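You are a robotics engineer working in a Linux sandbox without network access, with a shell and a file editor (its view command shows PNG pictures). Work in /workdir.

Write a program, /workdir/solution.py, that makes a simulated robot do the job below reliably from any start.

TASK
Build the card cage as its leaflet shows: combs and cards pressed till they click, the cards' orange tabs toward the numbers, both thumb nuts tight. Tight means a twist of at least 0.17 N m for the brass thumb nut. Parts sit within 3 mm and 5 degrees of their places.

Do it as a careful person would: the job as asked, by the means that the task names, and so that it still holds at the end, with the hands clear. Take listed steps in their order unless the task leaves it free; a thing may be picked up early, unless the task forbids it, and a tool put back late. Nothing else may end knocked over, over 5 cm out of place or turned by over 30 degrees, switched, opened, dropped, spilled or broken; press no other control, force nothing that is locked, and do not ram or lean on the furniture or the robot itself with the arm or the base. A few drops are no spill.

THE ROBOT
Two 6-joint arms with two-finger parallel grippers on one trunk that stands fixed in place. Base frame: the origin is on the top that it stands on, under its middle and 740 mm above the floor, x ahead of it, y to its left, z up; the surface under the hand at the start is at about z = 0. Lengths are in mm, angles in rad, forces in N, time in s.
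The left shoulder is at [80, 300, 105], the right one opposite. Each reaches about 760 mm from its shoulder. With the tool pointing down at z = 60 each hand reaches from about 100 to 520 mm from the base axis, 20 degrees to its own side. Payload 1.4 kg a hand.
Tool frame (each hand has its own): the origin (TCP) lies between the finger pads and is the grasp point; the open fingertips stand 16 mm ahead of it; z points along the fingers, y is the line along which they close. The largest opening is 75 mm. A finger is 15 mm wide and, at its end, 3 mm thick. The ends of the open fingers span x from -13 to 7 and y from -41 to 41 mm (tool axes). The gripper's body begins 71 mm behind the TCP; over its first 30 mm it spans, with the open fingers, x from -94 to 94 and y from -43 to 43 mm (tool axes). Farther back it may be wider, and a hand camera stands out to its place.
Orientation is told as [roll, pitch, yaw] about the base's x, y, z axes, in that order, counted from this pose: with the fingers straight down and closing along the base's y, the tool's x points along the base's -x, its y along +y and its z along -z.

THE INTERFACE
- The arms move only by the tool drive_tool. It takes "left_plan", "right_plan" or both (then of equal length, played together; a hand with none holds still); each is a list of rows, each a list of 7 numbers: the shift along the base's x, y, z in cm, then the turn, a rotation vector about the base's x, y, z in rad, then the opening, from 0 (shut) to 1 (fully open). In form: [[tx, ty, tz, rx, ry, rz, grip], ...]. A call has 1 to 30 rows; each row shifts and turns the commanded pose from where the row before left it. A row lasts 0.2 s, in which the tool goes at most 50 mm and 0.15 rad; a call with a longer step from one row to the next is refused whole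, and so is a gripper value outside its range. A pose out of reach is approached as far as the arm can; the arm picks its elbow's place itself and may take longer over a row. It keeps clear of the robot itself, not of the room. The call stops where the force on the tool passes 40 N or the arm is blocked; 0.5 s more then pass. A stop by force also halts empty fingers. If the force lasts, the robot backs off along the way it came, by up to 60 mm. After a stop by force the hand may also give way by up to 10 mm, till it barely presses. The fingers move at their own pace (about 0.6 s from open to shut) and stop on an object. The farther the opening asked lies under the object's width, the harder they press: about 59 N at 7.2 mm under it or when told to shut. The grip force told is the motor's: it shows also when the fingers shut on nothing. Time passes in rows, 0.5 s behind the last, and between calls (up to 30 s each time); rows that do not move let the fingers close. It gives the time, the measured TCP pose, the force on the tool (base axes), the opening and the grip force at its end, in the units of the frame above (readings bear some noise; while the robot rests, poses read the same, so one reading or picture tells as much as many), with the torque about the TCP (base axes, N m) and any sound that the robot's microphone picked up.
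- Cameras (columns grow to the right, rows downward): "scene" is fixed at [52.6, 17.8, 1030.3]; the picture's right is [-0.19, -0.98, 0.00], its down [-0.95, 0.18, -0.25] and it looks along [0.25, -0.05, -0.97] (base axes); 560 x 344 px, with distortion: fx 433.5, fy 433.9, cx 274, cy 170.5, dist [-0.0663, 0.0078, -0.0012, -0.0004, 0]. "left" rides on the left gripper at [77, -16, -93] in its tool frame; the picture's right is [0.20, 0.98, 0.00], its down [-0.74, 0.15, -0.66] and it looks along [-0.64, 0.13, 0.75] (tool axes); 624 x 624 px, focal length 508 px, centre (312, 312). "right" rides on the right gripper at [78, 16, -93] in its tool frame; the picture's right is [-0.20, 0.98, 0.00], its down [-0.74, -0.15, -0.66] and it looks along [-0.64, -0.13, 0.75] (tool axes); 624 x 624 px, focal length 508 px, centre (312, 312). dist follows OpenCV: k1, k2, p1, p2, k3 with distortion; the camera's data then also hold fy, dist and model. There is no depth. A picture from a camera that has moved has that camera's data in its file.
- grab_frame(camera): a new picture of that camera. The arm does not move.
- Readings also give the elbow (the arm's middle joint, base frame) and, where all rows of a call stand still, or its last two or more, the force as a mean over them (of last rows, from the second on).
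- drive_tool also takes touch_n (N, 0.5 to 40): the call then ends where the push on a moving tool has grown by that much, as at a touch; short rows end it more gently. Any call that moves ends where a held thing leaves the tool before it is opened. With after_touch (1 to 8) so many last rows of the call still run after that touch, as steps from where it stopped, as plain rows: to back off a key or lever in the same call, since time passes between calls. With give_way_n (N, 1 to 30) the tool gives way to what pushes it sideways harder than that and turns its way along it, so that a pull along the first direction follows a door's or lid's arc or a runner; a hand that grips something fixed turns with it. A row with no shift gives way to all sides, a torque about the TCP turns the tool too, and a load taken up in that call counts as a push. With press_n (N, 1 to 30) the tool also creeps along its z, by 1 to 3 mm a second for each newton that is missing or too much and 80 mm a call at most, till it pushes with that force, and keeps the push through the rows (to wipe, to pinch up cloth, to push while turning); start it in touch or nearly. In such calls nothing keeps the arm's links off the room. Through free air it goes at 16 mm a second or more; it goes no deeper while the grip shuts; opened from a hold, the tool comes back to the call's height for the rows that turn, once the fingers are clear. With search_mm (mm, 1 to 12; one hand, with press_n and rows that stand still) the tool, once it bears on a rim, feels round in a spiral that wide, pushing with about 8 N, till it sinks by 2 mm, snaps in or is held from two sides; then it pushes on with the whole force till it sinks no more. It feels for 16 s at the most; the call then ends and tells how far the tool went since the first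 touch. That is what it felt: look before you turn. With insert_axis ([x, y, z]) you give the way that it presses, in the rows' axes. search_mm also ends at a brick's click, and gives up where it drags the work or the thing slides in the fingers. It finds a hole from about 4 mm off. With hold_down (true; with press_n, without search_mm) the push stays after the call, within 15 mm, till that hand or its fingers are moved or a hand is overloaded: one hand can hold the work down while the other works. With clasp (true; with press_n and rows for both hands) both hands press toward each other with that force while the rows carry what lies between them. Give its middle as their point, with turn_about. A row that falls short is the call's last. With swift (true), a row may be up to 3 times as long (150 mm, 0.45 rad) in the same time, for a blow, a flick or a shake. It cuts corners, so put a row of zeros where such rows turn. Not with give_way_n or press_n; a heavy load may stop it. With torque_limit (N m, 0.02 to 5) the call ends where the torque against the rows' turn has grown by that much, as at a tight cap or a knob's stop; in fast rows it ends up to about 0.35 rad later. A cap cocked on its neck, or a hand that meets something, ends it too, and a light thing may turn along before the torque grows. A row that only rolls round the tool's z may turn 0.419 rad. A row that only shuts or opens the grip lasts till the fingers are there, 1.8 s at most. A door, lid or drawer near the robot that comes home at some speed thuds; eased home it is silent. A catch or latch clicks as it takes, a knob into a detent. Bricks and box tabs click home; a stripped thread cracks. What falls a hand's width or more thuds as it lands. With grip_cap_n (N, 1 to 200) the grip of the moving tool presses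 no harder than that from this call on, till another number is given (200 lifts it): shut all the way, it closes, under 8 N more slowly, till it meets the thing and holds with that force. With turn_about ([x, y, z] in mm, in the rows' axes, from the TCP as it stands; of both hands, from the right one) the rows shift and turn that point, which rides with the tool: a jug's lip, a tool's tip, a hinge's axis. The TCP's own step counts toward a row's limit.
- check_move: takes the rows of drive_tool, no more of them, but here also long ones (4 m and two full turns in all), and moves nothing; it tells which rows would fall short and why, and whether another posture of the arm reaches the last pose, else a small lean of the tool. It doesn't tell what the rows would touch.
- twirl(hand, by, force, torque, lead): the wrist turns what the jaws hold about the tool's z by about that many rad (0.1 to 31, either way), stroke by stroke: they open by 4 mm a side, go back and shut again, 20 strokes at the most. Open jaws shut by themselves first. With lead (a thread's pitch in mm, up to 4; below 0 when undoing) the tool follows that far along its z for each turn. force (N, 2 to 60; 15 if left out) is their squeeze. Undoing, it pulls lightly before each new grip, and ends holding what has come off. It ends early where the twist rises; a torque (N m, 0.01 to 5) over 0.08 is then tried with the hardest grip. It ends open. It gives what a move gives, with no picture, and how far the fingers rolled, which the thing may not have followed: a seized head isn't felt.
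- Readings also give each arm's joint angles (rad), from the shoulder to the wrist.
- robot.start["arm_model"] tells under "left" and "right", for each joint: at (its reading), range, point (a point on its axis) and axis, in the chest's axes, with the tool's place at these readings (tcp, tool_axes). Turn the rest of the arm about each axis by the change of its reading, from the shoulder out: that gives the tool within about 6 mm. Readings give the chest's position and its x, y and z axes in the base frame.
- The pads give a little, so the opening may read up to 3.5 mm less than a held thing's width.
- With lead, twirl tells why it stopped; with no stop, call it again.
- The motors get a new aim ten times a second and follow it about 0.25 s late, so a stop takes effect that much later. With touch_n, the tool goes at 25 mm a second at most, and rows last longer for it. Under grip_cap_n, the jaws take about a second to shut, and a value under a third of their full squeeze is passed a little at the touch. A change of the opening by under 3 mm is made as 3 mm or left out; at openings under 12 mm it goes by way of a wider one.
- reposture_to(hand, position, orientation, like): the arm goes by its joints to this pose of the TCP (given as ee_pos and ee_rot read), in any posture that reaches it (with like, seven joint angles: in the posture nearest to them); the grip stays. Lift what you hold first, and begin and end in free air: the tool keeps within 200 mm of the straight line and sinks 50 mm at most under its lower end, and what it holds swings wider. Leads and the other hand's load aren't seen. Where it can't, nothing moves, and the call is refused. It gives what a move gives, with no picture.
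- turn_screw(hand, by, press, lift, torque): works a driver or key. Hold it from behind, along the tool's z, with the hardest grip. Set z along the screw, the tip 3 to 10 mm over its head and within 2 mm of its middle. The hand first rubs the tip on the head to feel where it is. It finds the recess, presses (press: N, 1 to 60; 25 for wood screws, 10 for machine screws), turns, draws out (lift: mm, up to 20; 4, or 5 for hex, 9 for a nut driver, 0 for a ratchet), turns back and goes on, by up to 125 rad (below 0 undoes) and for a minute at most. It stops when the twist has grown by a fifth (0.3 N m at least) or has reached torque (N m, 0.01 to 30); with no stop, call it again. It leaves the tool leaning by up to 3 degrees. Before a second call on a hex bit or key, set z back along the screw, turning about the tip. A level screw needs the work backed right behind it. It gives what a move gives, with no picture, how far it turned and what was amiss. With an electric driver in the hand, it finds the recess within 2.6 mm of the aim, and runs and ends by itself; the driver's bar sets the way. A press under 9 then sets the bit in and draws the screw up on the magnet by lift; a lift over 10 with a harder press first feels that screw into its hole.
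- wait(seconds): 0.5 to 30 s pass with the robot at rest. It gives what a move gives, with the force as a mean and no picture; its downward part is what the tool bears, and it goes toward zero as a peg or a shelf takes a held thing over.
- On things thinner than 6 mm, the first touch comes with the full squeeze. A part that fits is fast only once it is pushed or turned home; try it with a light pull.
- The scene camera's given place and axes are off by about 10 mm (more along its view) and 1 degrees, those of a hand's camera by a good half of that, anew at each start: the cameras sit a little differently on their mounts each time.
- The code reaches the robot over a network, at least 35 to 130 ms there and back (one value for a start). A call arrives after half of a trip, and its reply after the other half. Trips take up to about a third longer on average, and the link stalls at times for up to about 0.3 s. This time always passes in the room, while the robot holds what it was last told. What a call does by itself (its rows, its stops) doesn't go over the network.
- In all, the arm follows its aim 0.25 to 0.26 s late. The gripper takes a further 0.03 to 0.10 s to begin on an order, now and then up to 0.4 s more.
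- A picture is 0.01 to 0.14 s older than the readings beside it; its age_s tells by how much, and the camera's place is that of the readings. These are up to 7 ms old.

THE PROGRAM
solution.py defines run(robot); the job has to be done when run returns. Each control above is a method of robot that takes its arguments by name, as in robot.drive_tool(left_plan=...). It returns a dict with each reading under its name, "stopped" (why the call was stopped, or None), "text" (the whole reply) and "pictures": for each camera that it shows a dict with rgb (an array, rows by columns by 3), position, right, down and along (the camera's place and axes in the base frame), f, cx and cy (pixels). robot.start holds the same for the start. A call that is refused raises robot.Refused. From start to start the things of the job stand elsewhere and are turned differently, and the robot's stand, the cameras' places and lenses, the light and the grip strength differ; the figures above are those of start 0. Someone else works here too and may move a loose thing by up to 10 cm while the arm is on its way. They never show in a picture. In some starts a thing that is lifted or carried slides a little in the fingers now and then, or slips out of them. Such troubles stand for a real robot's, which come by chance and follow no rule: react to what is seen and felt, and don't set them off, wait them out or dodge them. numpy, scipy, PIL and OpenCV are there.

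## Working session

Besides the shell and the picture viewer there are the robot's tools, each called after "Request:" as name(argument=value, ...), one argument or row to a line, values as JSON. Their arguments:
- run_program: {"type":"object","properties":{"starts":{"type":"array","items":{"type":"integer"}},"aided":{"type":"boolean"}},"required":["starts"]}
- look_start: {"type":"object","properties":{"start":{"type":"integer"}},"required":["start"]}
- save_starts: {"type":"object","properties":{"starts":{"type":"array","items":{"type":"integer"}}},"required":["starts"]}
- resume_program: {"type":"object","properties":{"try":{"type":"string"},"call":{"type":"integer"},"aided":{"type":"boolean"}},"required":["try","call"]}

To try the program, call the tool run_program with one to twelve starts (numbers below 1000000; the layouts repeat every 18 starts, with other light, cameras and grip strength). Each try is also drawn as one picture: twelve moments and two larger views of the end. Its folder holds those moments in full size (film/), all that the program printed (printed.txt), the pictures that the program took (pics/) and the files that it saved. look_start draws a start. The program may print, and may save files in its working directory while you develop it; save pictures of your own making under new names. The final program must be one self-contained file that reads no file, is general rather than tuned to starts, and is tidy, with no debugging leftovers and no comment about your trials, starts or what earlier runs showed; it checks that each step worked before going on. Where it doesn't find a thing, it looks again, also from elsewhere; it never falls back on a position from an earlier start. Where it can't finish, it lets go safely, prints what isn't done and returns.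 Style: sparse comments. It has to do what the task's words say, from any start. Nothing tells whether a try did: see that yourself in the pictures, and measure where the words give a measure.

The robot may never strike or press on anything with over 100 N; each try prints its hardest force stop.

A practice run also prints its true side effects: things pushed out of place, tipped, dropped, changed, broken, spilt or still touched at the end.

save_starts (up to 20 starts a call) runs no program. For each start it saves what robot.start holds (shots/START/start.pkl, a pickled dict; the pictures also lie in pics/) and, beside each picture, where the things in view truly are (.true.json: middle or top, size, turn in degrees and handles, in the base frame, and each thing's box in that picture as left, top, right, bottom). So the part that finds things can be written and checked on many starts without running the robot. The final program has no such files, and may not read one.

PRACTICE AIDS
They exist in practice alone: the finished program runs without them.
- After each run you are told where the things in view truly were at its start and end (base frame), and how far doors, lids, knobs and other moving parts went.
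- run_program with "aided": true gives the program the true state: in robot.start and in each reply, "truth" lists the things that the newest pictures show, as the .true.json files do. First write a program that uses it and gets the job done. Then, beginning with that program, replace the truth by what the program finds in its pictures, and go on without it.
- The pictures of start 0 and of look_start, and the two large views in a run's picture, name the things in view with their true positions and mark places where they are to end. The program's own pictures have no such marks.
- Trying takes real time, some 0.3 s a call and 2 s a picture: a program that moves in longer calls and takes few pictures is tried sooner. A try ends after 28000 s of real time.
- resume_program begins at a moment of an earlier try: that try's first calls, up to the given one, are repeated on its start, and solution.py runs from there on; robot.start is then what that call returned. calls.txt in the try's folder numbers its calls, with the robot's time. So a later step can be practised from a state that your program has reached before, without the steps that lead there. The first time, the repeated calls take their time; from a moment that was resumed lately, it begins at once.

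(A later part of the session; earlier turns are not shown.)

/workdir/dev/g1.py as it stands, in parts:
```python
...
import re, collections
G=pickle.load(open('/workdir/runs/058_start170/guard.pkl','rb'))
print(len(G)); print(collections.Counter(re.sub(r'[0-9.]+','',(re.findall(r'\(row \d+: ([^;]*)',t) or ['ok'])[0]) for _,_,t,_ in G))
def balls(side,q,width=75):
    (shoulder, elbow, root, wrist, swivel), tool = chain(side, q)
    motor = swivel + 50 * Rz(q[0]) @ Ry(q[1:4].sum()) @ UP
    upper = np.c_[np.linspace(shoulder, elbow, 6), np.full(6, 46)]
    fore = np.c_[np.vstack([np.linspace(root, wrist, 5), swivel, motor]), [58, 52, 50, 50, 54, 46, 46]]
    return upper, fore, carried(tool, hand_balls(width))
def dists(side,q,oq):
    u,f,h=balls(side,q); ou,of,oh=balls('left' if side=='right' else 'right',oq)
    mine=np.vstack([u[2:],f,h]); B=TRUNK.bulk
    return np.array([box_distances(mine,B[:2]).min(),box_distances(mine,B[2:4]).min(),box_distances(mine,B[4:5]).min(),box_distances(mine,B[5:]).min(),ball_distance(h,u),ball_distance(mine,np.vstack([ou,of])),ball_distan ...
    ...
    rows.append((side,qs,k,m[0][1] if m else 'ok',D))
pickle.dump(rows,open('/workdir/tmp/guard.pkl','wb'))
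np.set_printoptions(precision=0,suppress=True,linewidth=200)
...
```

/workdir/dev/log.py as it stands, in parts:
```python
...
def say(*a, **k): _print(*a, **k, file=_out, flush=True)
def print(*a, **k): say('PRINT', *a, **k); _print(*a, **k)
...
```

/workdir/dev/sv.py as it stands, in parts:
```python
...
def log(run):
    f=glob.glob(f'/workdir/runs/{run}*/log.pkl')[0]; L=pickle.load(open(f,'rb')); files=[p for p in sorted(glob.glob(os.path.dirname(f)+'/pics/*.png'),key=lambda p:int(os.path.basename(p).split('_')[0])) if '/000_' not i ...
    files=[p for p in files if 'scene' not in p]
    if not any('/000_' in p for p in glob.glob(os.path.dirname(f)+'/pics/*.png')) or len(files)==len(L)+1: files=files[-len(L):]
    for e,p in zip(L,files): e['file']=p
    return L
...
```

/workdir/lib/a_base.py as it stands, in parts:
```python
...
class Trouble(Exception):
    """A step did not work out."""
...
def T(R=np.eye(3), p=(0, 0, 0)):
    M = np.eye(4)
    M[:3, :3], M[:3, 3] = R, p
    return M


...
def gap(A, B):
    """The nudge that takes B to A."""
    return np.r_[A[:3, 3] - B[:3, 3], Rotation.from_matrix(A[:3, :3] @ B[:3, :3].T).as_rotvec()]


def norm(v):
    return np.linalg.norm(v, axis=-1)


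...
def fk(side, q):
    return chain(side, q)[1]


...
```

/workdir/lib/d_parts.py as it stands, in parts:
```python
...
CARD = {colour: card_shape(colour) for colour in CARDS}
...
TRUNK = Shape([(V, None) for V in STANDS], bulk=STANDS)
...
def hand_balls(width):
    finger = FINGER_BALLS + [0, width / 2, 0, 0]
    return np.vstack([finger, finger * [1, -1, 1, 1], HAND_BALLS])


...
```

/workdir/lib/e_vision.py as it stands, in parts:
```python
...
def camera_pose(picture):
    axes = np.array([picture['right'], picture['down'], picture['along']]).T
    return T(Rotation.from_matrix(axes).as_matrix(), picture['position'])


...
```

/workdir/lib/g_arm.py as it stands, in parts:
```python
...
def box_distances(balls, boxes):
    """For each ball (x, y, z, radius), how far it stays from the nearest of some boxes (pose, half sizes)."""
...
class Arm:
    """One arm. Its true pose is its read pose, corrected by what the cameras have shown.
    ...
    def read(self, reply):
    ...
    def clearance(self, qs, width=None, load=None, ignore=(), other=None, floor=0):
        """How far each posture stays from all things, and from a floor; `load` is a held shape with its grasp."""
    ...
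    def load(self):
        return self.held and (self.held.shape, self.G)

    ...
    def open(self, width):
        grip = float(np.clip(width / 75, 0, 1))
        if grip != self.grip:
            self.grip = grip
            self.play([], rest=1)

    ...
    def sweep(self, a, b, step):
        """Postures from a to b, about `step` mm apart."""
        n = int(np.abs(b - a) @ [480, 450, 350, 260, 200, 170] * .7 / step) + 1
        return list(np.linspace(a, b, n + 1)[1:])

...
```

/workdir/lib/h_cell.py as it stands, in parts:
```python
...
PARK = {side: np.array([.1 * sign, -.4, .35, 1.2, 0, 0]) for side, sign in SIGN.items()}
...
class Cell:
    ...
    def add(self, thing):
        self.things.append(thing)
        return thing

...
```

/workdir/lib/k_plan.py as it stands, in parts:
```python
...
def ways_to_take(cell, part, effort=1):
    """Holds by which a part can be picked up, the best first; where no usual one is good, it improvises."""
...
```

```bash
cd /workdir; cat > dev/g2.py <<'EOF'
src=open('/workdir/dev/g1.py').read()
exec(src[:src.index('G=pickle')]+src[src.index('def balls'):src.index('rows=[]')])
np.set_printoptions(precision=1,suppress=True,linewidth=200)
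q=np.array([-0.459, -0.704, 0.732, 1.249, 0.236, 0.027]); oq=np.array([-0.093, -0.408, 0.358, 1.192, -0.002, -0.008])
print(dists('left',q,oq))
def nearest(side,q):
    u,f,h=balls(side,q); A=np.vstack([f,h]); D=norm(A[:,None,:3]-u[:,:3])-A[:,None,3]-u[:,3]
    i,j=np.unravel_index(D[7:].argmin(),D[7:].shape); tool=fk(side,q)
    S=box_distances(h,TRUNK.bulk[:2]); k=S.argmin()
    return 'upper %.0f hand ball %s upper %d; stand %.0f ball %s; fore-up %.0f'%(D[7+i,j],hand_balls(75)[i].round(),j,S[k],hand_balls(75)[k].round(),D[4:7].min())
print(nearest('left',q))
L=log('057_start170'); print([e['q'] for e in L if e['side']=='left'][-1])
rows=pickle.load(open('/workdir/tmp/guard.pkl','rb'))
for side,qs,k,why,D in rows:
    if 'body' in why and D[-1].min()>3: print(side[0],qs[k],D[-1].round(),nearest(side,qs[k]))
EOF
timeout 500 python3 dev/g2.py
```

```text
[ 69.5 116.2 230.3 210.2 -23.7 453.9 440.2 446.3]
upper -24 hand ball [  84.  -14. -101.   29.] upper 1; stand 71 ball [  5. -39.  14.   2.]; fore-up 102
[-0.5  0.5 -0.4  1.3  0.3 -1.9]
r [-1.3 -0.1  0.8  1.2  0.3  0.7] [ 12.  32. 268. 229.   9. 494. 596. 583.] upper 9 hand ball [ -8. -52. -59.  15.] upper 0; stand 12 ball [  4. -41.  -2.   3.]; fore-up 80
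l [ 1.2  0.2  0.9  1.2 -0.4 -0.4] [  3.  18. 280. 265.   4. 540. 646. 582.] upper 4 hand ball [  84.   14. -101.   29.] upper 1; stand 3 ball [ -4.  49. -45.  11.]; fore-up 75
r [-1.2 -0.2  1.   1.1 -0.6 -0.8] [ 46.  47. 252. 186.  23. 453. 553. 667.] upper 23 hand ball [ -8.  52. -59.  15.] upper 0; stand 46 ball [-27.  52. -59.  15.]; fore-up 65
r [-0.6 -0.1  0.9  1.2  0.5  1.6] [ 33.  89. 238. 224.   6. 490. 561. 497.] upper 6 hand ball [-65. -52. -59.  15.] upper 0; stand 33 ball [-65. -52. -59.  15.]; fore-up 64
l [ 0.8 -0.5  0.9  1.2  0.3  0.6] [ 38.  51. 228. 140.   7. 412. 498. 624.] upper 7 hand ball [ -8. -52. -59.  15.] upper 0; stand 38 ball [ -1. -46. -33.   8.]; fore-up 76
l [ 1.2 -0.4  0.9  1.1  0.  -0.8] [ 41.  31. 234. 141.  17. 410. 510. 570.] upper 17 hand ball [ -8.  52. -59.  15.] upper 0; stand 41 ball [  1.  44. -23.   6.]; fore-up 81
r [-1.5 -0.2  0.9  1.3  0.5  1.6] [ 32.  82. 253. 186.   5. 452. 557. 634.] upper 5 hand ball [-65. -52. -59.  15.] upper 0; stand 32 ball [-65. -52. -59.  15.]; fore-up 64
l [-1.2 -0.1  0.9  1.3 -0.7 -0.5] [ 45.  57.  62.  58.  13. 314. 315. 381.] upper 13 hand ball [ -8.  52. -59.  15.] upper 0; stand 45 ball [-27.  52. -59.  15.]; fore-up 67
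r [-0.9 -0.4  0.8  1.2 -0.  -0.8] [ 26.  42. 243. 169.  10. 438. 528. 626.] upper 10 hand ball [ -8.  52. -59.  15.] upper 0; stand 26 ball [  2.  42. -15.   5.]; fore-up 83
l [-1.1 -0.2  1.   0.6 -0.8 -1.9] [ 92.  66.   4.   4.  81. 259. 322. 296.] upper 81 hand ball [-80.  32. -82.  15.] upper 0; stand 93 ball [-80.  32. -82.  15.]; fore-up 77
l [ 0.5 -0.6  1.2  0.9  0.9  1.4] [ 25.  53. 235. 169.  27. 444. 514. 590.] upper 27 hand ball [-80. -32. -82.  15.] upper 0; stand 25 ball [-80. -32. -82.  15.]; fore-up 23
r [ 1.2  0.   1.   1.2 -0.8 -0.9] [  8.  45.  78.  86.  18. 314. 323. 401.] upper 18 hand ball [-46.  52. -59.  15.] upper 0; stand 8 ball [-65.  52. -59.  15.]; fore-up 50
r [ 0.2 -0.9  1.3  0.   1.4  0.5] [ 15.  61. 147. 120.   3. 351. 477. 365.] upper 3 hand ball [  84.  -14. -101.   29.] upper 0; stand 15 ball [  84.  -14. -101.   29.]; fore-up 18
l [ 0.9 -0.3  1.2  0.7  1.   1. ] [ 52.  26. 249. 181.  43. 449. 541. 657.] upper 43 hand ball [ -44.    0. -160.   34.] upper 0; stand 59 ball [ -8. -52. -59.  15.]; fore-up 32
r [-1.  -0.3  0.8  1.2 -0.4 -0.5] [ 50.  52. 249. 181.  21. 448. 542. 636.] upper 21 hand ball [  84.   14. -101.   29.] upper 2; stand 50 ball [  1.  44. -23.   6.]; fore-up 91
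r [-0.7 -0.   0.9  1.2 -0.8 -1.1] [ 31.  62. 270. 243.  18. 507. 580. 641.] upper 18 hand ball [-65.  52. -59.  15.] upper 0; stand 31 ball [-65.  52. -59.  15.]; fore-up 57
r [ 1.6 -0.6  1.3  0.5 -0.7 -1.6] [ 38.   8.  72.  66.  22. 341. 378. 392.] upper 22 hand ball [ -44.    0. -160.   34.] upper 0; stand 38 ball [-65.  52. -59.  15.]; fore-up 10
r [-1.4 -0.1  1.   1.1  0.4  0.8] [ 15.  34. 262. 211.  11. 476. 580. 581.] upper 11 hand ball [ -8. -52. -59.  15.] upper 0; stand 15 ball [ -4. -49. -45.  11.]; fore-up 67
r [0.4 0.  0.8 1.3 0.4 0.5] [ 21.  45. 117. 147.  10. 396. 407. 415.] upper 10 hand ball [  84.  -14. -101.   29.] upper 2; stand 21 ball [  1. -44. -23.   6.]; fore-up 88
l [-0.7 -0.5  1.1  1.1  0.8  0.6] [ 15.  53. 184. 177.   3. 410. 409. 462.] upper 3 hand ball [ -8. -52. -59.  15.] upper 0; stand 15 ball [-27. -52. -59.  15.]; fore-up 24
r [-0.3 -0.3  1.1  1.1 -0.7 -0.9] [  5.  45. 251. 204.  12. 472. 532. 579.] upper 12 hand ball [-27.  52. -59.  15.] upper 0; stand 5 ball [-65.  52. -59.  15.]; fore-up 35
r [ 1.2 -0.1  0.8  1.4  0.2 -1.4] [  7.  30.  86.  92.   5. 303. 308. 364.] upper 5 hand ball [  1.  44. -23.   6.] upper 0; stand 7 ball [ 5. 39. 14.  2.]; fore-up 88
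r [ 1.1 -0.5  1.2 -0.1  1.1 -1.2] [ 81. 128.  34.   3.  95. 227. 336. 278.] upper 95 hand ball [ -44.    0. -160.   34.] upper 0; stand 130 ball [ -44.    0. -160.   34.]; fore-up 41
l [ 1.4 -0.4  0.9  1.3  0.6  1.6] [ 49. 105. 238. 150.   9. 417. 520. 652.] upper 9 hand ball [-65. -52. -59.  15.] upper 0; stand 49 ball [-65. -52. -59.  15.]; fore-up 63
l [ 1.2 -0.4  1.   1.2  0.8  0.9] [ 22.  62. 234. 141.   4. 410. 511. 640.] upper 4 hand ball [-46. -52. -59.  15.] upper 0; stand 22 ball [-65. -52. -59.  15.]; fore-up 39
r [ 1.3 -0.5  1.   0.5  1.  -1.6] [ 83. 101.  20.   5.  97. 260. 317. 308.] upper 97 hand ball [ -44.    0. -160.   34.] upper 0; stand 123 ball [-27.  52. -59.  15.]; fore-up 77
l [ 1.2 -0.6  1.1  1.1  0.8  1.4] [ 20.  71. 217. 105.   6. 379. 474. 643.] upper 6 hand ball [-65. -52. -59.  15.] upper 0; stand 20 ball [-65. -52. -59.  15.]; fore-up 30
l [ 0.4 -0.3  1.2  1.1  1.1  1.7] [ 12.  48. 250. 199.   8. 467. 531. 586.] upper 8 hand ball [ -44.    0. -135.   34.] upper 0; stand 12 ball [ -78.    0. -108.   20.]; fore-up -1
l [-1.1 -0.2  1.1 -0.2 -0.8 -1.7] [ 92. 147.  36.  10. 129. 197. 298. 249.] upper 129 hand ball [ -44.    0. -160.   34.] upper 0; stand 152 ball [ -44.    0. -160.   34.]; fore-up 63
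l [-1.3  0.6 -0.1  0.6 -0.8  0.4] [ 29.  42.  75.  54. 230.  34.  45.  62.] upper 230 hand ball [ -44.    0. -160.   34.] upper 5; stand 29 ball [-19.  41.  -2.   3.]; fore-up 152
l [-1.4 -0.3  0.7  0.5 -0.3  0. ] [ 90.  95.  35.   4.  65. 233. 257. 255.] upper 65 hand ball [  84.  -14. -101.   29.] upper 0; stand 93 ball [  84.   14. -101.   29.]; fore-up 121
```

```bash
cd /workdir; head -36 runs/057_start170/dev.txt | cut -c1-200; cat > dev/g3.py <<'EOF'
src=open('/workdir/dev/g1.py').read()
exec(src[:src.index('G=pickle')]+src[src.index('def balls'):src.index('rows=[]')])
np.set_printoptions(precision=2,suppress=True,linewidth=200)
L=log('057_start170')
print('park',dists('left',PARK['left'],PARK['right']))
for k,e in enumerate(L):
    print(k,e['side'],e['n'],e['q'],dists(e['side'],e['q'],PARK['left' if e['side']=='right' else 'right']).round(), gap(e['C'],camera_pose(e['pic'])).round(2))
EOF
timeout 500 python3 dev/g3.py | tail -45
```

```text
  pic 6 [18] right cage 451/462 [-1.7  0.   1.6  0.2 -0.8  0. ]  
  pic 7 [20] right cage 463/481 [-0.9 -2.   0.2 -0.1  0.6 -0.3]  
  pic 8 [22] right cage 441/484 [ 0.6 -3.6  0.2 -0.3  0.1 -0.2]  
  pic 9 [24] right cage 420/434 [0.6 0.2 1.  0.1 0.  0.2]  
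  pic 10 [26] right cage 456/477 [-1.2 -1.8 -0.6  0.2  0.2 -0.3]  
  pic 11 [28] right cage 472/483 [ 0.4 -2.  -0.  -0.2  0.  -0.2]  
  pic 12 [31] left cage 437/463 [-3.4 -3.9  4.2 -1.5  1.1  0.2]  
  pic 13 [33] left cage 406/445 [ 1.9  0.1  2.1  0.2 -0.1 -0.1]  
  pic 14 [36] left cage 430/440 [ 0.2 -0.4 -0.1 -0.1  0.1  0. ]  
  pic 15 [38] left cage 357/365 [-1.1 -1.2  1.2 -0.2  0.  -0.1]  
  pic 16 [40] left cage 473/481 [-0.5 -0.6  2.4 -0.2  0.   0. ]  
  pic 17 [42] left cage None  
  pic 18 [44] left cage None  
  pic 19 [47] right cage None  
  pic 20 [49] right cage None  
  pic 21 [51] right cage 37/70 [-5.2  0.  -8.2 -0.2  0.8  0.1]  
  pic 22 [53] right cage None  
  pic 23 [55] right cage 108/117 [-2.9 -1.  -3.7 -0.2  0.3  0.1]  
  pic 24 [57] right cage 168/168 [-1.3  1.8 -1.9  0.1  0.2  0.1]  
  pic 25 [60] left cage None  
  pic 26 [63] right cage None  
  pic 27 [65] right cage None  
  pic 28 [67] right cage None  
  pic 29 [70] left cage 116/123 [-3.  -2.7 -1.6 -0.2  0.1 -0.2]  
  pic 30 [73] right cage None  
  pic 31 [75] right cage None  
  pic 32 [77] right cage None  
  pic 33 [79] right cage None  
  pic 34 [82] left cage None  
  pic 35 [85] left cage 77/80 [-1.1 -2.1  0.9 -0.2  0.  -0.1]  
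  pic 36 [88] right cage None  
  pic 37 [91] right cage None  
  pic 38 [93] right cage None  
  pic 39 [95] right cage None  
  pic 40 [97] right cage None  
  pic 41 [100] right cage None  
4 right 13 [ 0.45 -0.26  0.42  1.41  0.    0.01] [ 91. 144. 219. 214.  15. 420. 402. 396.] [ 0.36 -0.39  0.14  0.   -0.   -0.  ]
5 right 15 [ 0.91 -0.26  0.42  1.41 -0.02  0.01] [ 91. 129. 157. 137.  16. 330. 316. 339.] [-0.1  -0.64  0.15  0.   -0.   -0.  ]
6 right 18 [ 0.19 -0.34  0.11  1.47  0.25  0.02] [ 89. 155. 257. 222.  45. 441. 491. 426.] [-4.11  0.3   4.28  0.    0.02  0.01]
7 right 20 [ 0.62 -0.31  0.43  1.11 -0.47  0.73] [ 90. 156. 194. 168.  78. 374. 364. 380.] [-2.4   3.87 -0.76  0.    0.01  0.  ]
8 right 22 [-0.13 -0.49  0.17  1.38  0.31  1.38] [ 82. 148. 248. 203. 144. 412. 549. 425.] [ 1.71  3.45  3.9   0.01  0.   -0.  ]
9 right 24 [ 0.89 -0.12  0.44  1.22 -0.78 -0.49] [ 94. 160. 230. 156.  71. 308. 283. 338.] [-4.15 -2.49  1.68 -0.01  0.   -0.01]
10 right 26 [ 0.76 -0.04  0.25  1.29 -0.64  0.57] [ 95. 161. 201. 175.  67. 314. 296. 343.] [-4.22  2.21 -0.97 -0.    0.01 -0.  ]
11 right 28 [ 0.3  -0.55  0.59  0.98 -0.16  0.06] [ 79. 145. 255. 223.  36. 461. 455. 435.] [-5.09  3.12  0.07  0.    0.01 -0.  ]
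12 left 31 [-0.98  0.54 -0.44  0.84 -0.08 -0.37] [ 81. 146. 207. 130. 202. 129. 121.  66.] [ 2.39  2.83 -4.28  0.04 -0.02 -0.  ]
13 left 33 [-1.08  0.69 -0.75  1.06  0.18  1.96] [ 75. 136. 190. 110. 205.  82.  88.  36.] [-0.42 -3.32 -2.03  0.02 -0.02 -0.01]
14 left 36 [-0.92  0.81 -0.99  1.17 -0.2  -1.62] [ 67. 129. 190. 150. 197.  57. 133.  52.] [-0.22 -0.2  -9.18  0.03 -0.01 -0.01]
15 left 38 [-0.93  0.66 -0.69  1.04 -0.16  0.38] [ 75. 139. 200. 142. 172. 136. 128.  86.] [ 3.67  0.45 -3.04  0.03 -0.02  0.  ]
16 left 40 [-1.29  0.46 -0.54  1.09  0.3  -0.96] [ 85. 150. 182.  69. 202.  78. 115.  68.] [ 3.75  2.37 -7.6   0.04 -0.02 -0.  ]
17 left 42 [-0.64  0.26 -0.33  1.22  0.03 -0.84] [ 91. 157. 239. 187. 167. 281. 301. 252.] [ 1.53  3.22 -6.39  0.04 -0.   -0.01]
18 left 44 [-0.73  0.36 -0.47  1.38  0.27  0.26] [ 88. 154. 230. 174. 101. 259. 259. 250.] [ 3.78  2.15 -1.07  0.04 -0.01 -0.01]
19 right 47 [-0.53  0.16 -0.18  1.17  0.01 -1.12] [ 93. 159. 277. 255. 196. 527. 584. 684.] [-6.05  2.89  0.93  0.01  0.02 -0.01]
20 right 49 [-0.69 -0.17  0.39  0.74  0.22 -1.19] [ 93. 159. 259. 211. 203. 477. 555. 680.] [-5.96  2.89 -0.96  0.01  0.02 -0.01]
21 right 51 [-1.57 -0.37  0.46  1.45  0.34 -1.78] [ 88. 130. 240. 157.  79. 422. 512. 678.] [-1.85  6.36  1.92  0.02 -0.   -0.01]
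22 right 53 [ 0.97 -0.31  0.36  1.48  0.09 -1.6 ] [ 90. 156. 209. 132.  91. 327. 326. 331.] [ 2.88 -7.64  2.72 -0.02  0.01 -0.01]
23 right 55 [-0.8  -0.29  0.37  1.47 -0.18 -1.8 ] [ 90. 156. 250. 187.  89. 455. 536. 649.] [-2.72  0.83  4.43  0.01  0.01 -0.01]
24 right 57 [ 0.77 -0.27  0.36  1.48  0.17  1.33] [ 91. 155. 166.  64.  94. 304. 342. 319.] [ 3.08  3.39  4.93 -0.01  0.01 -0.01]
25 left 60 [-1.35  0.36 -0.24  0.83 -0.19  1.09] [ 88. 151. 182.  55. 219.  90. 119.  51.] [ 3.29 -1.44 -1.1   0.01 -0.03 -0.  ]
26 right 63 [0.28 0.04 0.31 1.49 0.52 1.88] [ 95. 161. 216. 218. 106. 340. 429. 311.] [ 8.65  1.18  2.3  -0.01  0.01 -0.01]
27 right 65 [-1.37 -0.63  0.34  1.49  0.16  1.22] [ 74. 140. 213.  94.  91. 367. 432. 578.] [ 9.03  0.62  4.81  0.01 -0.01 -0.01]
28 right 67 [-0.54  0.46 -0.43  1.33 -0.08  1.59] [ 84. 151. 290. 277. 185. 545. 607. 647.] [ 7.65  1.59  4.07  0.01  0.   -0.01]
29 left 70 [-0.94 -0.34  0.41  0.95 -0.9  -0.55] [ 88. 154. 164.  39.  98. 251. 320. 277.] [ 3.43 -0.08 -4.41  0.02 -0.03 -0.  ]
30 right 73 [ 1.37  0.43 -0.18  1.47 -0.56 -0.43] [ 86. 151. 134.  50.  84. 131. 112. 167.] [-0.06 -6.6   4.66 -0.01  0.   -0.01]
31 right 75 [-0.23  0.23 -0.57  1.39 -0.34 -1.77] [ 92. 158. 271. 250. 180. 518. 557. 623.] [-2.96 -2.48  1.78  0.01  0.01 -0.01]
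32 right 77 [-1.16 -0.24  0.59  1.32 -0.14 -0.98] [ 85.  88. 253. 189.  59. 456. 552. 681.] [ 0.89  7.29  6.05  0.02  0.01 -0.01]
33 right 79 [-0.7   0.13  0.01  1.25 -0.14 -0.94] [ 94. 160. 279. 256. 151. 529. 598. 715.] [-2.44  5.28  3.18  0.01  0.01 -0.01]
34 left 82 [-1.01  0.69 -0.69  1.42 -1.   -0.05] [ 74. 137. 186. 125.  82. 116.  99.  89.] [ 2.13 -0.14 -7.03  0.02 -0.03 -0.01]
35 left 85 [-1.02 -0.22  0.23  0.91 -0.84 -0.66] [ 92. 158. 190.  44. 129. 213. 293. 243.] [ 3.57 -0.62 -5.41  0.02 -0.03  0.  ]
36 right 88 [ 0.81 -0.05  0.2   1.19  0.03 -1.76] [ 94. 160. 235. 170. 172. 294. 284. 265.] [ 3.09 -9.03  1.8  -0.01  0.01 -0.01]
37 right 91 [-0.56  0.53 -0.62  1.16  0.33  1.32] [ 81. 147. 294. 283. 197. 550. 614. 645.] [ 6.22  2.71  6.39  0.01  0.01 -0.01]
38 right 93 [-0.34  0.57 -0.39  1.46 -0.59 -0.58] [ 81. 147. 284. 274.  97. 539. 582. 676.] [-1.66  4.91  4.61  0.01  0.01 -0.01]
39 right 95 [ 0.58  0.41 -0.41  0.99 -0.06  1.96] [ 86. 152. 235. 200. 209. 213. 306. 186.] [ 5.54  1.59  4.51  0.    0.01 -0.01]
40 right 97 [-1.09 -0.26  0.46  1.17 -0.37 -0.96] [ 91. 157. 251. 184. 117. 451. 543. 724.] [ 0.48  7.41  3.    0.02  0.   -0.01]
41 right 100 [ 0.94 -0.18  0.39  1.28  0.58  0.41] [ 93. 159. 121.  52.  62. 280. 288. 276.] [-0.98 -1.41  7.7  -0.01  0.02 -0.01]
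42 right 102 [-1.86 -0.43  0.56  1.09  0.21 -1.61] [ 85. 151. 235. 153. 115. 415. 498. 732.] [ 2.41  8.32  0.26  0.02 -0.01 -0.01]
43 right 104 [-0.    0.05  0.27  0.56 -0.44 -1.56] [ 94. 160. 261. 235. 226. 495. 512. 534.] [-3.53 -3.    0.29  0.01  0.01 -0.01]
44 left 107 [-0.7   0.67 -0.57  1.47  0.57  0.72] [ 74. 139. 214. 192. 108. 260. 227. 259.] [ 5.24 -0.63  0.35  0.04 -0.01 -0.02]
45 left 109 [-1.33 -0.66  0.56  1.48  0.12 -1.93] [ 72. 135. 138.  40.  48. 318. 380. 367.] [ 1.69  3.45 -3.98  0.03 -0.02 -0.02]
46 left 111 [-0.53  0.48 -0.41  1.33  0.35 -1.87] [ 83. 149. 234. 212. 185. 295. 314. 239.] [-0.11  1.92 -7.57  0.03  0.01 -0.02]
47 right 114 [ 1.17  0.55 -0.47  1.32  0.43  1.09] [ 81. 145. 133.  53. 163.  94.  92.  85.] [ 1.15  1.44  6.68 -0.01  0.01 -0.01]
48 right 117 [ 1.3   0.4  -0.27  1.18  0.33 -1.99] [ 87. 152. 153.  67. 196.  97. 113.  82.] [ 9.26 -7.45  0.18 -0.02  0.   -0.01]
```

```bash
cd /workdir; cat > dev/g4.py <<'EOF'

_route = Arm.route
def route(self, goal):
    way = _route(self, goal)
    qs = [way[0]] + [q for a, b in zip(way, way[1:]) for q in self.sweep(a, b, 12)]
    c = self.clearance(qs)[:, 0]
    say('ROUTE', self.side, np.array(way).round(2).tolist(), c[[0, -1]], c.min(), self.cell.state[self.errors][:6])
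    return way
Arm.route = route
def do_step(cell, parts, k): raise Trouble('enough')
EOF
LIMIT=600 ./mk dev/log.py dev/g4.py
```

```text
(no output)
```

Request:
run_program(
  starts=[170],
  aided=true,
)

```text
start 170: the program ran to its end; ended at 334 s after 119 calls; force stops 0; side effects: none; picture: runs/060_start170/film.png
truly, at the start (base frame, mm): spacer pillar middle [303.0, -420.0, 38.0], turned -90.0 degrees; spacer pillar middle [303.0, -475.0, 38.0], turned -90.0 degrees; locking bar middle [214.0, -250.0, 13.0], turned -90.0 degrees; guide comb middle [121.0, -495.0, 6.0], turned -27.0 degrees; guide comb middle [295.0, -221.0, 18.0], turned -80.0 degrees; power card middle [418.0, -541.0, 37.0], turned -90.0 degrees; processor card middle [418.0, -71.0, 37.0], turned -90.0 degrees; memory card middle [418.0, 19.0, 37.0], turned -90.0 degrees; memory card middle [418.0, -451.0, 37.0], turned -90.0 degrees; video card middle [288.0, -61.0, 37.0], turned -90.0 degrees; sound card middle [418.0, -26.0, 37.0], turned -90.0 degrees; port card middle [418.0, -496.0, 37.0], turned -90.0 degrees; brass thumb nut middle [139.0, -194.0, 7.0], turned -84.0 degrees; brass thumb nut middle [268.0, -375.0, 7.0], turned -102.0 degrees; steel thumb nut middle [374.0, 324.0, 76.0], turned -90.0 degrees; cooling fan middle [374.0, 380.0, 62.0], turned -90.0 degrees
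truly, at the end (base frame, mm): spacer pillar middle [303.0, -420.0, 38.0], turned -90.0 degrees; spacer pillar middle [303.0, -475.0, 38.0], turned -90.0 degrees; locking bar middle [214.0, -250.0, 13.0], turned -90.0 degrees; guide comb middle [121.0, -495.0, 6.0], turned -27.0 degrees; guide comb middle [295.0, -221.0, 18.0], turned -80.0 degrees; power card middle [418.0, -541.0, 37.0], turned -90.0 degrees; processor card middle [418.0, -71.0, 37.0], turned -90.0 degrees; memory card middle [418.0, 19.0, 37.0], turned -90.0 degrees; memory card middle [418.0, -451.0, 37.0], turned -90.0 degrees; video card middle [288.0, -61.0, 37.0], turned -90.0 degrees; sound card middle [418.0, -26.0, 37.0], turned -90.0 degrees; port card middle [418.0, -496.0, 37.0], turned -90.0 degrees; brass thumb nut middle [139.0, -194.0, 7.0], turned -84.0 degrees; brass thumb nut middle [268.0, -375.0, 7.0], turned -102.0 degrees; heat sink middle [374.0, 380.0, 47.0], turned -90.0 degrees; open console middle [388.0, 380.0, 42.0], turned -90.0 degrees
Stopped: enough. Not done: comb, comb, red card, black card, green card, green card, blue card, yellow card, white card, pillar, pillar, bar, nut, nut.
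```

```bash
cd /workdir; grep ROUTE runs/060_start170/dev.txt | cut -c1-260 | awk '{print}' | tail -22
```

```text
ROUTE right [[-1.4, -0.34, 0.43, 1.24, 0.0, -1.64], [-0.1, -0.4, 0.35, 1.2, 0.0, 0.0]] [35.74 49.  ] 35.7365537109375 [-0.   -0.    0.    0.01  0.    0.02]
ROUTE left [[0.09, -0.4, 0.35, 1.21, -0.0, -0.01], [0.24, -0.61, 0.23, 1.28, -0.02, 0.28], [-1.37, 0.32, -0.44, 1.12, -0.19, 1.88]] [-54.02  49.95] -54.0229833984375 [-0.    0.01 -0.    0.01  0.02  0.02]
ROUTE left [[-1.36, 0.32, -0.44, 1.13, -0.19, 1.88], [-1.05, -0.33, -0.03, 1.24, -0.25, 1.43], [0.25, -0.81, 0.45, 1.28, 0.11, -0.19], [0.1, -0.4, 0.35, 1.2, 0.0, 0.0]] [ 51.18 -55.53] -55.533115234375 [-0.    0.01 -0.    0.01  0.02  0.02]
ROUTE left [[0.08, -0.41, 0.35, 1.2, 0.01, -0.01], [-0.27, -0.58, 0.16, 1.25, -0.35, -0.49], [-1.03, -0.21, 0.23, 0.91, -0.85, -0.67]] [-55.82  43.6 ] -55.821765747070316 [-0.    0.01 -0.    0.01  0.02  0.02]
ROUTE left [[-1.02, -0.21, 0.23, 0.92, -0.85, -0.66], [-0.34, -0.91, 0.55, 1.04, -0.19, -0.23], [0.1, -0.4, 0.35, 1.2, 0.0, 0.0]] [ 46.17 -55.53] -55.526111450195316 [-0.01  0.01 -0.    0.01  0.02  0.02]
ROUTE right [[-0.1, -0.39, 0.34, 1.22, 0.0, -0.01], [0.86, -0.52, 0.66, 1.16, 0.54, 0.77]] [48.64 51.54] 36.56487205073518 [-0.   -0.    0.    0.01  0.    0.02]
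ROUTE right [[0.86, -0.52, 0.66, 1.17, 0.53, 0.77], [0.58, 0.4, -0.41, 0.98, -0.06, 1.97]] [51.06 39.12] 39.12015309236487 [-0.   -0.    0.    0.01  0.    0.02]
ROUTE right [[0.59, 0.4, -0.4, 0.97, -0.07, 1.98], [0.59, 0.25, -0.36, 1.05, -0.07, 1.98], [-1.63, -0.7, 0.67, 1.15, -0.05, 1.7], [-1.63, -0.55, 0.62, 1.08, -0.05, 1.7]] [41.78 47.66] 41.78072136080995 [-0.   -0.    0.    0.01  0.    0.02]
ROUTE right [[-1.61, -0.56, 0.63, 1.07, -0.06, 1.73], [-0.1, -0.4, 0.35, 1.2, 0.0, 0.0]] [45.22 49.  ] 37.74719550654573 [-0.   -0.    0.    0.01  0.    0.02]
ROUTE right [[-0.11, -0.4, 0.34, 1.21, 0.0, 0.0], [-0.44, 0.22, -0.01, 1.09, -0.34, -1.12]] [49.53 38.5 ] 38.50028159663362 [-0.   -0.    0.    0.01  0.    0.02]
ROUTE right [[-0.43, 0.22, -0.01, 1.1, -0.34, -1.11], [1.92, -0.77, 0.68, 1.05, -0.25, 0.8]] [37.57 46.29] 27.785553497314453 [-0.   -0.    0.    0.01  0.    0.02]
ROUTE right [[1.92, -0.77, 0.67, 1.07, -0.25, 0.79], [1.92, -0.92, 0.71, 1.14, -0.25, 0.79], [0.6, -0.02, 0.14, 1.04, 0.16, 1.22], [0.6, 0.13, 0.09, 0.96, 0.16, 1.22]] [47.95 36.38] 25.80599594116211 [-0.   -0.    0.    0.01  0.    0.02]
ROUTE right [[0.6, 0.12, 0.1, 0.96, 0.15, 1.22], [0.6, -0.18, 0.19, 1.11, 0.15, 1.22], [-2.24, -0.5, 0.57, 1.34, 0.57, -1.64], [-2.24, -0.2, 0.48, 1.19, 0.57, -1.64]] [34.86 41.46] 34.85507133052034 [-0.   -0.    0.    0.01  0.    0.02]
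ROUTE right [[-2.24, -0.21, 0.48, 1.2, 0.56, -1.64], [-2.24, -0.36, 0.53, 1.28, 0.56, -1.64], [-0.1, -0.55, 0.39, 1.27, 0.0, 0.0], [-0.1, -0.4, 0.35, 1.2, 0.0, 0.0]] [44.35 49.  ] 28.096398147950296 [-0.   -0.    0.    0.01  0.    0.02]
ROUTE left [[0.1, -0.4, 0.35, 1.2, -0.01, 0.0], [0.1, -0.7, 0.44, 1.35, -0.01, 0.0], [-1.32, -0.4, 0.52, 1.48, 0.55, 0.44], [-1.32, -0.1, 0.43, 1.38, 0.55, 0.44]] [-54.64  31.17] -54.63550170898438 [-0.01  0.01 -0.    0.01  0.02  0.02]
ROUTE left [[-1.33, -0.1, 0.44, 1.38, 0.56, 0.43], [-1.26, -0.2, 0.31, 1.31, 0.65, -0.03], [-1.12, -0.67, 0.56, 1.47, 0.07, -1.73]] [30.51 52.05] 30.507445598098467 [-0.01  0.01 -0.    0.01  0.02  0.02]
ROUTE left [[-1.11, -0.66, 0.55, 1.46, 0.07, -1.71], [-0.57, 0.21, -0.16, 1.02, 0.34, -1.84]] [50.16 57.95] 35.23066711425781 [-0.01  0.01 -0.    0.01  0.02  0.02]
ROUTE left [[-0.57, 0.2, -0.15, 1.03, 0.33, -1.84], [-1.15, -0.39, 0.43, 1.37, 0.15, -1.29], [-1.43, -0.18, 0.57, 1.37, 0.03, -1.24]] [57.62 37.56] 28.56476593017578 [-0.01  0.01 -0.    0.01  0.02  0.02]
ROUTE left [[-1.42, -0.18, 0.57, 1.37, 0.04, -1.24], [-1.32, -0.18, 0.13, 1.33, 0.72, -0.42], [-1.06, 0.03, 0.26, 1.32, 0.96, 0.19]] [40.04 33.03] 23.53267409846468 [-0.01  0.01 -0.    0.01  0.02  0.02]
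ROUTE left [[-1.07, 0.03, 0.27, 1.33, 0.95, 0.18], [-1.68, -0.7, 0.6, 1.45, -0.02, 1.65]] [33.82 47.17] 28.345401763916016 [-0.01  0.01 -0.    0.01  0.02  0.02]
ROUTE left [[-1.66, -0.71, 0.6, 1.44, -0.02, 1.67], [-0.42, 0.38, -0.38, 1.03, 0.27, -1.71]] [46.96 29.91] 29.90869140625 [-0.01  0.01 -0.    0.01  0.02  0.02]
ROUTE left [[-0.42, 0.37, -0.36, 1.02, 0.26, -1.7], [-0.43, 0.05, -0.26, 1.22, 0.08, -1.74], [-0.21, -0.71, 0.36, 1.43, -0.59, -0.0], [0.1, -0.4, 0.35, 1.2, 0.0, 0.0]] [ 28.51 -55.48] -55.479404296875 [-0.01  0.01 -0.    0.01  0.02  0.02]
```

```bash
cd /workdir; cat > dev/g5.py <<'EOF'
import json,glob,collections,numpy as np
S=collections.defaultdict(set)
for f in sorted(glob.glob('/workdir/shots/*/pics/*.true.json')):
    d=json.load(open(f)); d=d if isinstance(d,list) else d.get('things',d)
    st=int(f.split('/')[3])
    for t in d:
        S[st%18].add(json.dumps({k:t[k] for k in t if k in('name','centre','size','foot_top_z','yaw')}))
for L in (0,3,8,10):
    print('L',L)
    for s in sorted(S[L]):
        if not any(w in s for w in ('card"','comb','pillar','brass','locking')): print('  ',s)
EOF
python3 dev/g5.py; cat > dev/g6.py <<'EOF'
exec(open('/workdir/dev/sv.py').read())
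import glob
seen={}
for f in sorted(glob.glob('/workdir/runs/05[567]*/log.pkl')):
    st=int(f.split('start')[1].split('/')[0]); L=pickle.load(open(f,'rb'))
    cage=[M for n,M,_ in L[-1]['things'] if n=='CAGE']
    if not cage: continue
    for e in L:
        for t in e['truth'] or []:
            if not any(w in t['name'] for w in (' card','comb','pillar','brass','locking')):
                seen.setdefault((t['name'],tuple(t['size']) if 'size' in t else None,tuple(np.round(t['foot_top_z']))),set()).add(tuple(np.round((np.array(t['centre'][:2])-cage[0][:2,3])/20)*20))
for k,v in sorted(seen.items(),key=str): print(k,[tuple(map(int,x)) for x in v][:6])
EOF
timeout 300 python3 dev/g6.py | cut -c1-250
```

```text
L 0
   {"name": "cooling fan", "centre": [374.0, 530.0, 62.0], "size": [132.0, 50.0, 15.0], "yaw": -90.0, "foot_top_z": [55.0, 70.0]}
   {"name": "scrap tray", "centre": [398.0, 315.0, 11.0], "size": [90.0, 90.0, 22.0], "yaw": -90.0, "foot_top_z": [0.0, 22.0]}
L 3
   {"name": "leaflet", "centre": [527.0, -60.0, 133.0], "size": [420.0, 193.0, 265.0], "yaw": -90.0, "foot_top_z": [0.0, 265.0]}
   {"name": "scrap tray", "centre": [298.0, 365.0, 11.0], "size": [90.0, 90.0, 22.0], "yaw": -90.0, "foot_top_z": [0.0, 22.0]}
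   {"name": "steel thumb nut", "centre": [274.0, 524.0, 76.0], "size": [25.0, 25.0, 13.0], "yaw": -90.0, "foot_top_z": [70.0, 83.0]}
L 8
   {"name": "cooling fan", "centre": [374.0, 380.0, 62.0], "size": [132.0, 50.0, 15.0], "yaw": -90.0, "foot_top_z": [55.0, 70.0]}
   {"name": "steel thumb nut", "centre": [374.0, 324.0, 76.0], "size": [25.0, 25.0, 13.0], "yaw": -90.0, "foot_top_z": [70.0, 83.0]}
L 10
   {"name": "cooling fan", "centre": [374.0, 480.0, 62.0], "size": [132.0, 50.0, 15.0], "yaw": -90.0, "foot_top_z": [55.0, 70.0]}
   {"name": "scrap tray", "centre": [398.0, 265.0, 11.0], "size": [90.0, 90.0, 22.0], "yaw": -90.0, "foot_top_z": [0.0, 22.0]}
   {"name": "steel thumb nut", "centre": [374.0, 424.0, 76.0], "size": [25.0, 25.0, 13.0], "yaw": -90.0, "foot_top_z": [70.0, 83.0]}
('cooling fan', (132.0, 50.0, 15.0), (np.float64(55.0), np.float64(70.0))) [(-60, 640), (-40, 640), (-60, 620)]
('heat sink', (128.0, 52.0, 37.0), (np.float64(29.0), np.float64(66.0))) [(-60, 640), (-40, 640)]
('leaflet', (420.0, 193.0, 265.0), (np.float64(0.0), np.float64(265.0))) [(180, 100), (160, 20), (160, -80), (220, 640), (220, 0), (200, 20)]
('new processor', (44.0, 44.0, 9.0), (np.float64(20.0), np.float64(29.0))) [(-60, 640), (-40, 640)]
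('open console', (230.0, 156.0, 83.0), (np.float64(0.0), np.float64(83.0))) [(-20, 640), (-40, 640)]
('scrap tray', (90.0, 90.0, 22.0), (np.float64(0.0), np.float64(22.0))) [(-20, 440), (-40, 440), (-20, 420), (-20, 400), (-40, 420)]
('steel thumb nut', (25.0, 25.0, 13.0), (np.float64(70.0), np.float64(83.0))) [(-40, 580), (-60, 560), (-60, 600), (-60, 580)]
```

Request:
look_start(
  start=8,
)

```text
time: 0.0
left_ee_pos: [398.8, 297.5, 131.8]
left_ee_rot: [-0.005, -0.005, 0.004]
left_contact_force: [-0.1, 0.1, 0.2]
left_wrist_torque: [0.02, 0.02, 0.03]
left_grip_width: 75.0
left_gripper_force: 0.0
left_joint angles: [0.005, 0.433, 0.0, 1.267, 1.436, 1.566, 0.007]
left_elbow: [191.0, 299.1, 345.2]
right_ee_pos: [157.9, -539.2, 131.3]
right_ee_rot: [-0.007, 0.009, -0.003]
right_contact_force: [-0.1, 0.5, 0.3]
right_wrist_torque: [-0.01, 0.01, 0.0]
right_grip_width: 75.0
right_gripper_force: 0.1
right_joint angles: [-1.03, 0.021, 0.0, 1.78, 1.339, 1.581, -1.026]
right_elbow: [73.0, -322.1, 369.1]
chest position: [-0.1, -0.1, 104.9]
chest axes: [[1.0, 0.0, 0.0], [0.0, 1.0, 0.0], [0.0, 0.0, 1.0]]
pictures: runs/061_start8/pics/000_scene.png, runs/061_start8/pics/000_right.png, runs/061_start8/pics/000_left.png
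```

View /workdir/runs/061_start8/pics/000_scene.png

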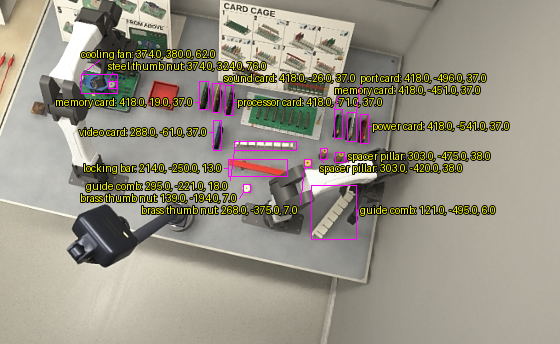

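```bash
cd /workdir; grep -n "CHECKPOINT\|DRAG\|PRINT\|> take\|> seek" runs/057_start172/dev.txt | sed -n '/CHECKPOINT 11/,$p' | cut -c1-230 | head -40; sed -n 1,30p dev/t22.py; cat dev/dv.py | head -20
```

```text
849:CHECKPOINT 11 call 754 time 1367.3
852:> take [754] t=1367 real=1841 nut [ 130. -246.    5.] l 3.7 G[ 9  5 21] z[-0.6 -0.3 -0.8] sp24
861:PRINT trying again: the nut is not where it was
863:> seek [758] t=1391 real=1856 nut [ 130. -246.    5.]
881:  DRAG nut [ 136. -308.    8.] ('right', array([ 136., -308.,   18.]), array([-0.4,  0.3, -0.8]), [[0, 0], [32, 8], [64, 32], [96, 48], [128, 48], [160, 56]]) cpu 2
889:> seek [800] t=1516 real=2012 nut [ 256. -254.    6.]
931:  DRAG nut [ 134. -306.    7.] ('right', array([ 134., -306.,   16.]), array([-0.3,  0.3, -0.9]), [[8, -8], [40, -8], [72, 0], [104, 8], [136, 24], [168, 40]]) cpu 3
936:> seek [870] t=1720 real=2225 nut [ 253. -284.    5.]
958:  DRAG nut [ 135. -302.    7.] ('right', array([ 135., -302.,   17.]), array([-0.4,  0.1, -0.9]), [[8, 24], [40, 48], [72, 80], [104, 104], [136, 112]]) cpu 3
966:> seek [906] t=1835 real=2358 nut [ 236. -196.    6.]
990:  DRAG nut [ 135. -307.    8.] ('right', array([ 135., -307.,   17.]), array([-0.5, -0.3, -0.8]), [[8, -16], [40, -48], [56, -80], [88, -112], [112, -136]]) cpu 3
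998:> seek [941] t=1937 real=2494 nut [ 231. -418.    6.]
1025:  DRAG nut [ 133. -308.    8.] ('right', array([ 134., -308.,   17.]), array([-0.5, -0.3, -0.8]), [[-8, -24], [24, -48], [56, -80], [80, -112], [104, -144]]) cpu 3
1033:> seek [992] t=2091 real=2671 nut [ 215. -414.    7.]
1052:  DRAG nut [ 136. -331.   13.] ('right', array([ 136., -331.,   29.]), array([-0.4, -0.2, -0.9]), [[-8, -8], [8, -40], [40, -64], [72, -96], [104, -120]]) cpu 3
1060:> seek [1027] t=2184 real=2750 nut [ 200. -416.   13.]
1082:  DRAG nut [ 126. -348.   13.] ('right', array([ 126., -348.,   29.]), array([-0.3, -0. , -0.9]), [[0, -8], [16, -40], [48, -40], [80, -72], [112, -96]]) cpu 3
1087:> seek [1060] t=2271 real=2821 nut [ 198. -408.   13.]
1108:  DRAG nut [ 126. -348.   13.] ('right', array([ 126., -348.,   29.]), array([-0.4, -0. , -0.9]), [[0, 16]]) cpu 3
1116:> seek [1090] t=2348 real=2891 nut [ 130. -328.   14.]
1139:  DRAG nut [ 128. -346.   14.] ('right', array([ 128., -346.,   29.]), array([-0.6, -0.2, -0.8]), [[-24, -16], [8, -40], [40, -72], [72, -104], [104, -112]]) cpu 2
1147:> seek [1130] t=2465 real=2984 nut [ 200. -443.   14.]
1165:> take [1142] t=2491 real=3022 nut [ 144. -354.    7.] r 4.2 G[ 4  0 -6] z[-0.1  0.   1. ] sp8 skew -0.01
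1179:PRINT trying again: the arm comes too close to the robot
1181:> take [1150] t=2519 real=3038 nut [ 146. -353.    5.] r 4.7 G[ 2  0 -6] z[-0.1  0.   1. ] sp8
1195:PRINT trying again: the arm comes too close to the robot
1197:> take [1158] t=2529 real=3051 nut [ 147. -353.    4.] r 9.9 G[ 0  0 -7] z[-0.1  0.   1. ] sp8 skew -0.01
1211:PRINT trying again: the arm comes too close to the robot
1213:> take [1166] t=2545 real=3066 nut [ 147. -353.    4.] r 11.7 G[ 2  0 -7] z[-0.1  0.   1. ] sp8 skew -0.01
1227:PRINT trying again: the arm comes too close to the robot
1230:  DRAG nut [ 147. -353.    4.] ('right', array([ 147., -353.,   13.]), array([-0.4, -0.3, -0.9]), [[8, -8], [40, -32], [72, -64], [104, -88]]) cpu 3
1238:> seek [1193] t=2603 real=3120 nut [ 240. -437.    5.]
1254:> take [1205] t=2625 real=3144 nut [ 255. -444.    7.] r 0.4 G[ 2 -2 -6] z[-0.1  0.1  1. ] sp24
exec(open('/workdir/dev/sv.py').read())
import re
L=pickle.load(open('/workdir/runs/031_start0/log.pkl','rb'))
G=[np.array(re.search(r'\[([^\]]*)\]',l).group(1).split(),float) for l in open('/workdir/runs/031_start0/dev.txt') if 'look gap' in l]
for s in SIGN:
    for e,g in zip(L,G):
        if e['side']==s: print(s[0],fk(s,e['q'])[:3,:3].T@g[:3],g[:3],end=' |')
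    print()
print([t for t in L[-1]['truth'] if 'brass' in t['name']]); print({k:v for k,v in L[-1]['pic'].items()})
print('FIT')
for s in SIGN:
    E=[(fk(s,e['q']),g[:3],e) for e,g in zip(L,G) if e['side']==s]
    for name,f in (('base+tool',lambda M:np.c_[np.eye(3),M[:3,:3]]),('+rot',lambda M:np.c_[np.eye(3),M[:3,:3],np.cross(np.eye(3),M[:3,3]).T/300]),):
        A=np.vstack([f(M) for M,g,e in E]); b=np.concatenate([g for M,g,e in E]); x=np.linalg.lstsq(A,b,rcond=1e-3)[0]; print(s,name,x,(A@x-b).std().round(2),b.std().round(2))
    print(norm((A@x-b).reshape(-1,3)))
print([t for t in L[-1]['truth'] if 'brass' in t['name']])
import pickle,sys,time,glob,os,json
def load(upto='z'):
    src=''.join(open(f).read() for f in sorted(glob.glob('/workdir/lib/*.py')) if os.path.basename(f)[0]<=upto)
    src=src.replace("                    self.count += len(w)\n","                    self.count += len(w); self.trace[id(view)] = (V, N, r, w, P)\n").replace("np.linalg.inv(cov)\n        for R in reach","np.linalg.inv(cov); self.trace = {}\n        for R in reach")
    return src
def bind(shape):
    out=[]
    for P,t in zip(shape.P,shape.tangent):
        found=None
        for k,(V,_) in enumerate(shape.solids):
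            d=V-P; al=d@t; on=np.nonzero(np.linalg.norm(d-al[:,None]*t,axis=1)<1e-4)[0]
            lo=[j for j in on if al[j]<0]; hi=[j for j in on if al[j]>0]
            if lo and hi: found=(k,lo[0],hi[0],-al[lo[0]]/(al[hi[0]]-al[lo[0]])); break
        out.append(found)
    return out
def refine(make,g,free,items,rounds=3,reach=(6,3),step=3.):
    "make(g)->(solids,marks); items: list of [M,M0,cov,views,others]"
    g=np.array(g,float)
    for it in range(rounds):
        sh=Shape(*make(g),step=step); bd=bind(sh); key={tuple(p):k for k,p in enumerate(sh.P)}
```

```bash
cd /workdir; cat > dev/ck.py <<'EOF'
"offline: restore(path) -> cell, parts"
exec(open('/workdir/dev/sv.py').read())
def named():
    d = {k: v for k, v in globals().items() if isinstance(v, (Shape, Kind, type))}; d.update({'CARD ' + k: v for k, v in CARD.items()}); return d
def restore(path):
    d = named(); d['robot'] = None; run_, name = path.split('/')
    class U(pickle.Unpickler):
        def persistent_load(s, n): return d[n]
    cell, parts = U(open(glob.glob('/workdir/runs/%s*/ck_%s.pkl' % (run_, name))[0], 'rb')).load()
    for arm in cell.arms: arm.q = PARK[arm.side]
    return cell, parts
np.set_printoptions(precision=2, suppress=True, linewidth=200)
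EOF
cat > dev/n1.py <<'EOF'
exec(open('/workdir/dev/ck.py').read())
cell,parts=restore('057_start172/11')
nut=[p for p in parts if p.name=='nut' and p.M[1,3]>-300][0]
print('   ',*['%5d'%y for y in range(-420,-170,20)])
for x in (90,105,120,135,150,165,180):
    row=[]
    for y in range(-420,-170,20):
        nut.M=T(p=[x,y,0])
        if box_distances(np.array([[x,y,5,12.]]),TRUNK.bulk)<0: row.append('    #'); continue
        w=ways_to_take(cell,nut,0)
        row.append('%s%4.1f'%(w[0].arm.side[0],min(99,w[0].cost)) if w else '    -')
    print('%3d'%x,*row,flush=True)
EOF
timeout 550 python3 dev/n1.py; sed -n 881,889p runs/057_start172/dev.txt | cut -c1-200;  sed -n 931,936p runs/057_start172/dev.txt | cut -c1-200
```

```text
  DRAG nut [ 136. -308.    8.] ('right', array([ 136., -308.,   18.]), array([-0.4,  0.3, -0.8]), [[0, 0], [32, 8], [64, 32], [96, 48], [128, 48], [160, 56]]) cpu 2
  pic 259 [780] right nut 51/54 [-1.2  7.  -3.2 -0.2  0.1 -0. ]  
   [786] right drive_tool ["stopped in row 8 (right hand): the force on the tool changed by as much as was asked; the commanded pose now lies on the row's line, as far along as t"] [-0.8 -1.4 -0.3]
    push 8 F [-0.7 -0.2  4.2] T [ 0.01  0.07 -0.03] None
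    push 8 F [ 1.  -1.6  5.5] T [0.02 0.08 0.01] None
    push 0 F [0.2 1.4 0.1] T [-0.01  0.01  0.  ] None
    push 0 F [-0.4  0.3 -1.7] T [-0.01  0.    0.01] None
    push 0 F [-0.5  0.2  0.3] T [0.01 0.04 0.  ] None
> seek [800] t=1516 real=2012 nut [ 256. -254.    6.]
  DRAG nut [ 134. -306.    7.] ('right', array([ 134., -306.,   16.]), array([-0.3,  0.3, -0.9]), [[8, -8], [40, -8], [72, 0], [104, 8], [136, 24], [168, 40]]) cpu 3
  pic 279 [854] right nut 51/54 [-1.5  6.  -1.8 -0.   0.1 -0.1]  
    push 0 F [0.  0.5 0. ] T [-0.05  0.01  0.03] None
    push 0 F [ 0.4  0.1 -0.5] T [-0.01 -0.01  0.02] None
    push 0 F [1.2 0.2 0.1] T [-0.01  0.01  0.  ] None
> seek [870] t=1720 real=2225 nut [ 253. -284.    5.]Traceback (most recent call last):
  File "/workdir/dev/n1.py", line 2, in <module>
    cell,parts=restore('057_start172/11')
               ~~~~~~~^^^^^^^^^^^^^^^^^^^
  File "<string>", line 9, in restore
  File "<string>", line 8, in persistent_load
KeyError: '_Cell'
```

```bash
cd /workdir; sed -i "s/d\['robot'\] = None;/d['robot'] = None; d['_Cell'] = Cell;/" dev/ck.py; timeout 550 python3 dev/n1.py; rm -f tmp/a.png; timeout 100 python3 dev/pv.py 057_start172 3 520 259 279 286
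```

```text
     -420  -400  -380  -360  -340  -320  -300  -280  -260  -240  -220  -200  -180
 90 r 3.3     #     #     #     #     #     #     #     #     #     #     # l 1.5
105 r 2.3     #     #     #     #     #     #     #     #     #     #     # l 1.1
120 r 1.7 r 2.0 r 3.3     -     -     -     -     - l 4.3 l 2.7 l 2.6 l 1.8 l 0.9
135 r 0.9 r 1.4 r 2.1     -     -     -     -     -     - l 2.1 l 2.0 r 1.5 l 0.6
150 r 0.4 r 1.1 r 1.6 r 2.2     -     -     -     - l 4.4 l 1.7 l 1.2 l 1.0 l 0.5
165 r 0.4 r 0.6 r 1.1 r 1.7 r 2.0 r 2.5 r 2.6 r 2.4 r 2.1 l 1.4 l 0.7 l 0.5 l 0.4
180 r 0.4 r 0.4 r 0.6 r 1.1 r 1.4 r 1.7 r 1.8 r 1.6 r 1.5 r 1.2 r 0.6 r 0.4 r 0.4Traceback (most recent call last):
  File "/workdir/dev/pv.py", line 21, in <module>
    tile([shot(L[int(a[0])],int(a[1]),s.endswith('a')) for a,s in zip(A,sys.argv[4:])],int(sys.argv[2]),int(sys.argv[3]),labels=sys.argv[4:])
               ~^^^^^^^^^^^
IndexError: list index out of range
```

View /workdir/tmp/a.png

```text
The path /workdir/tmp/a.png does not exist. Please provide a valid path.
```

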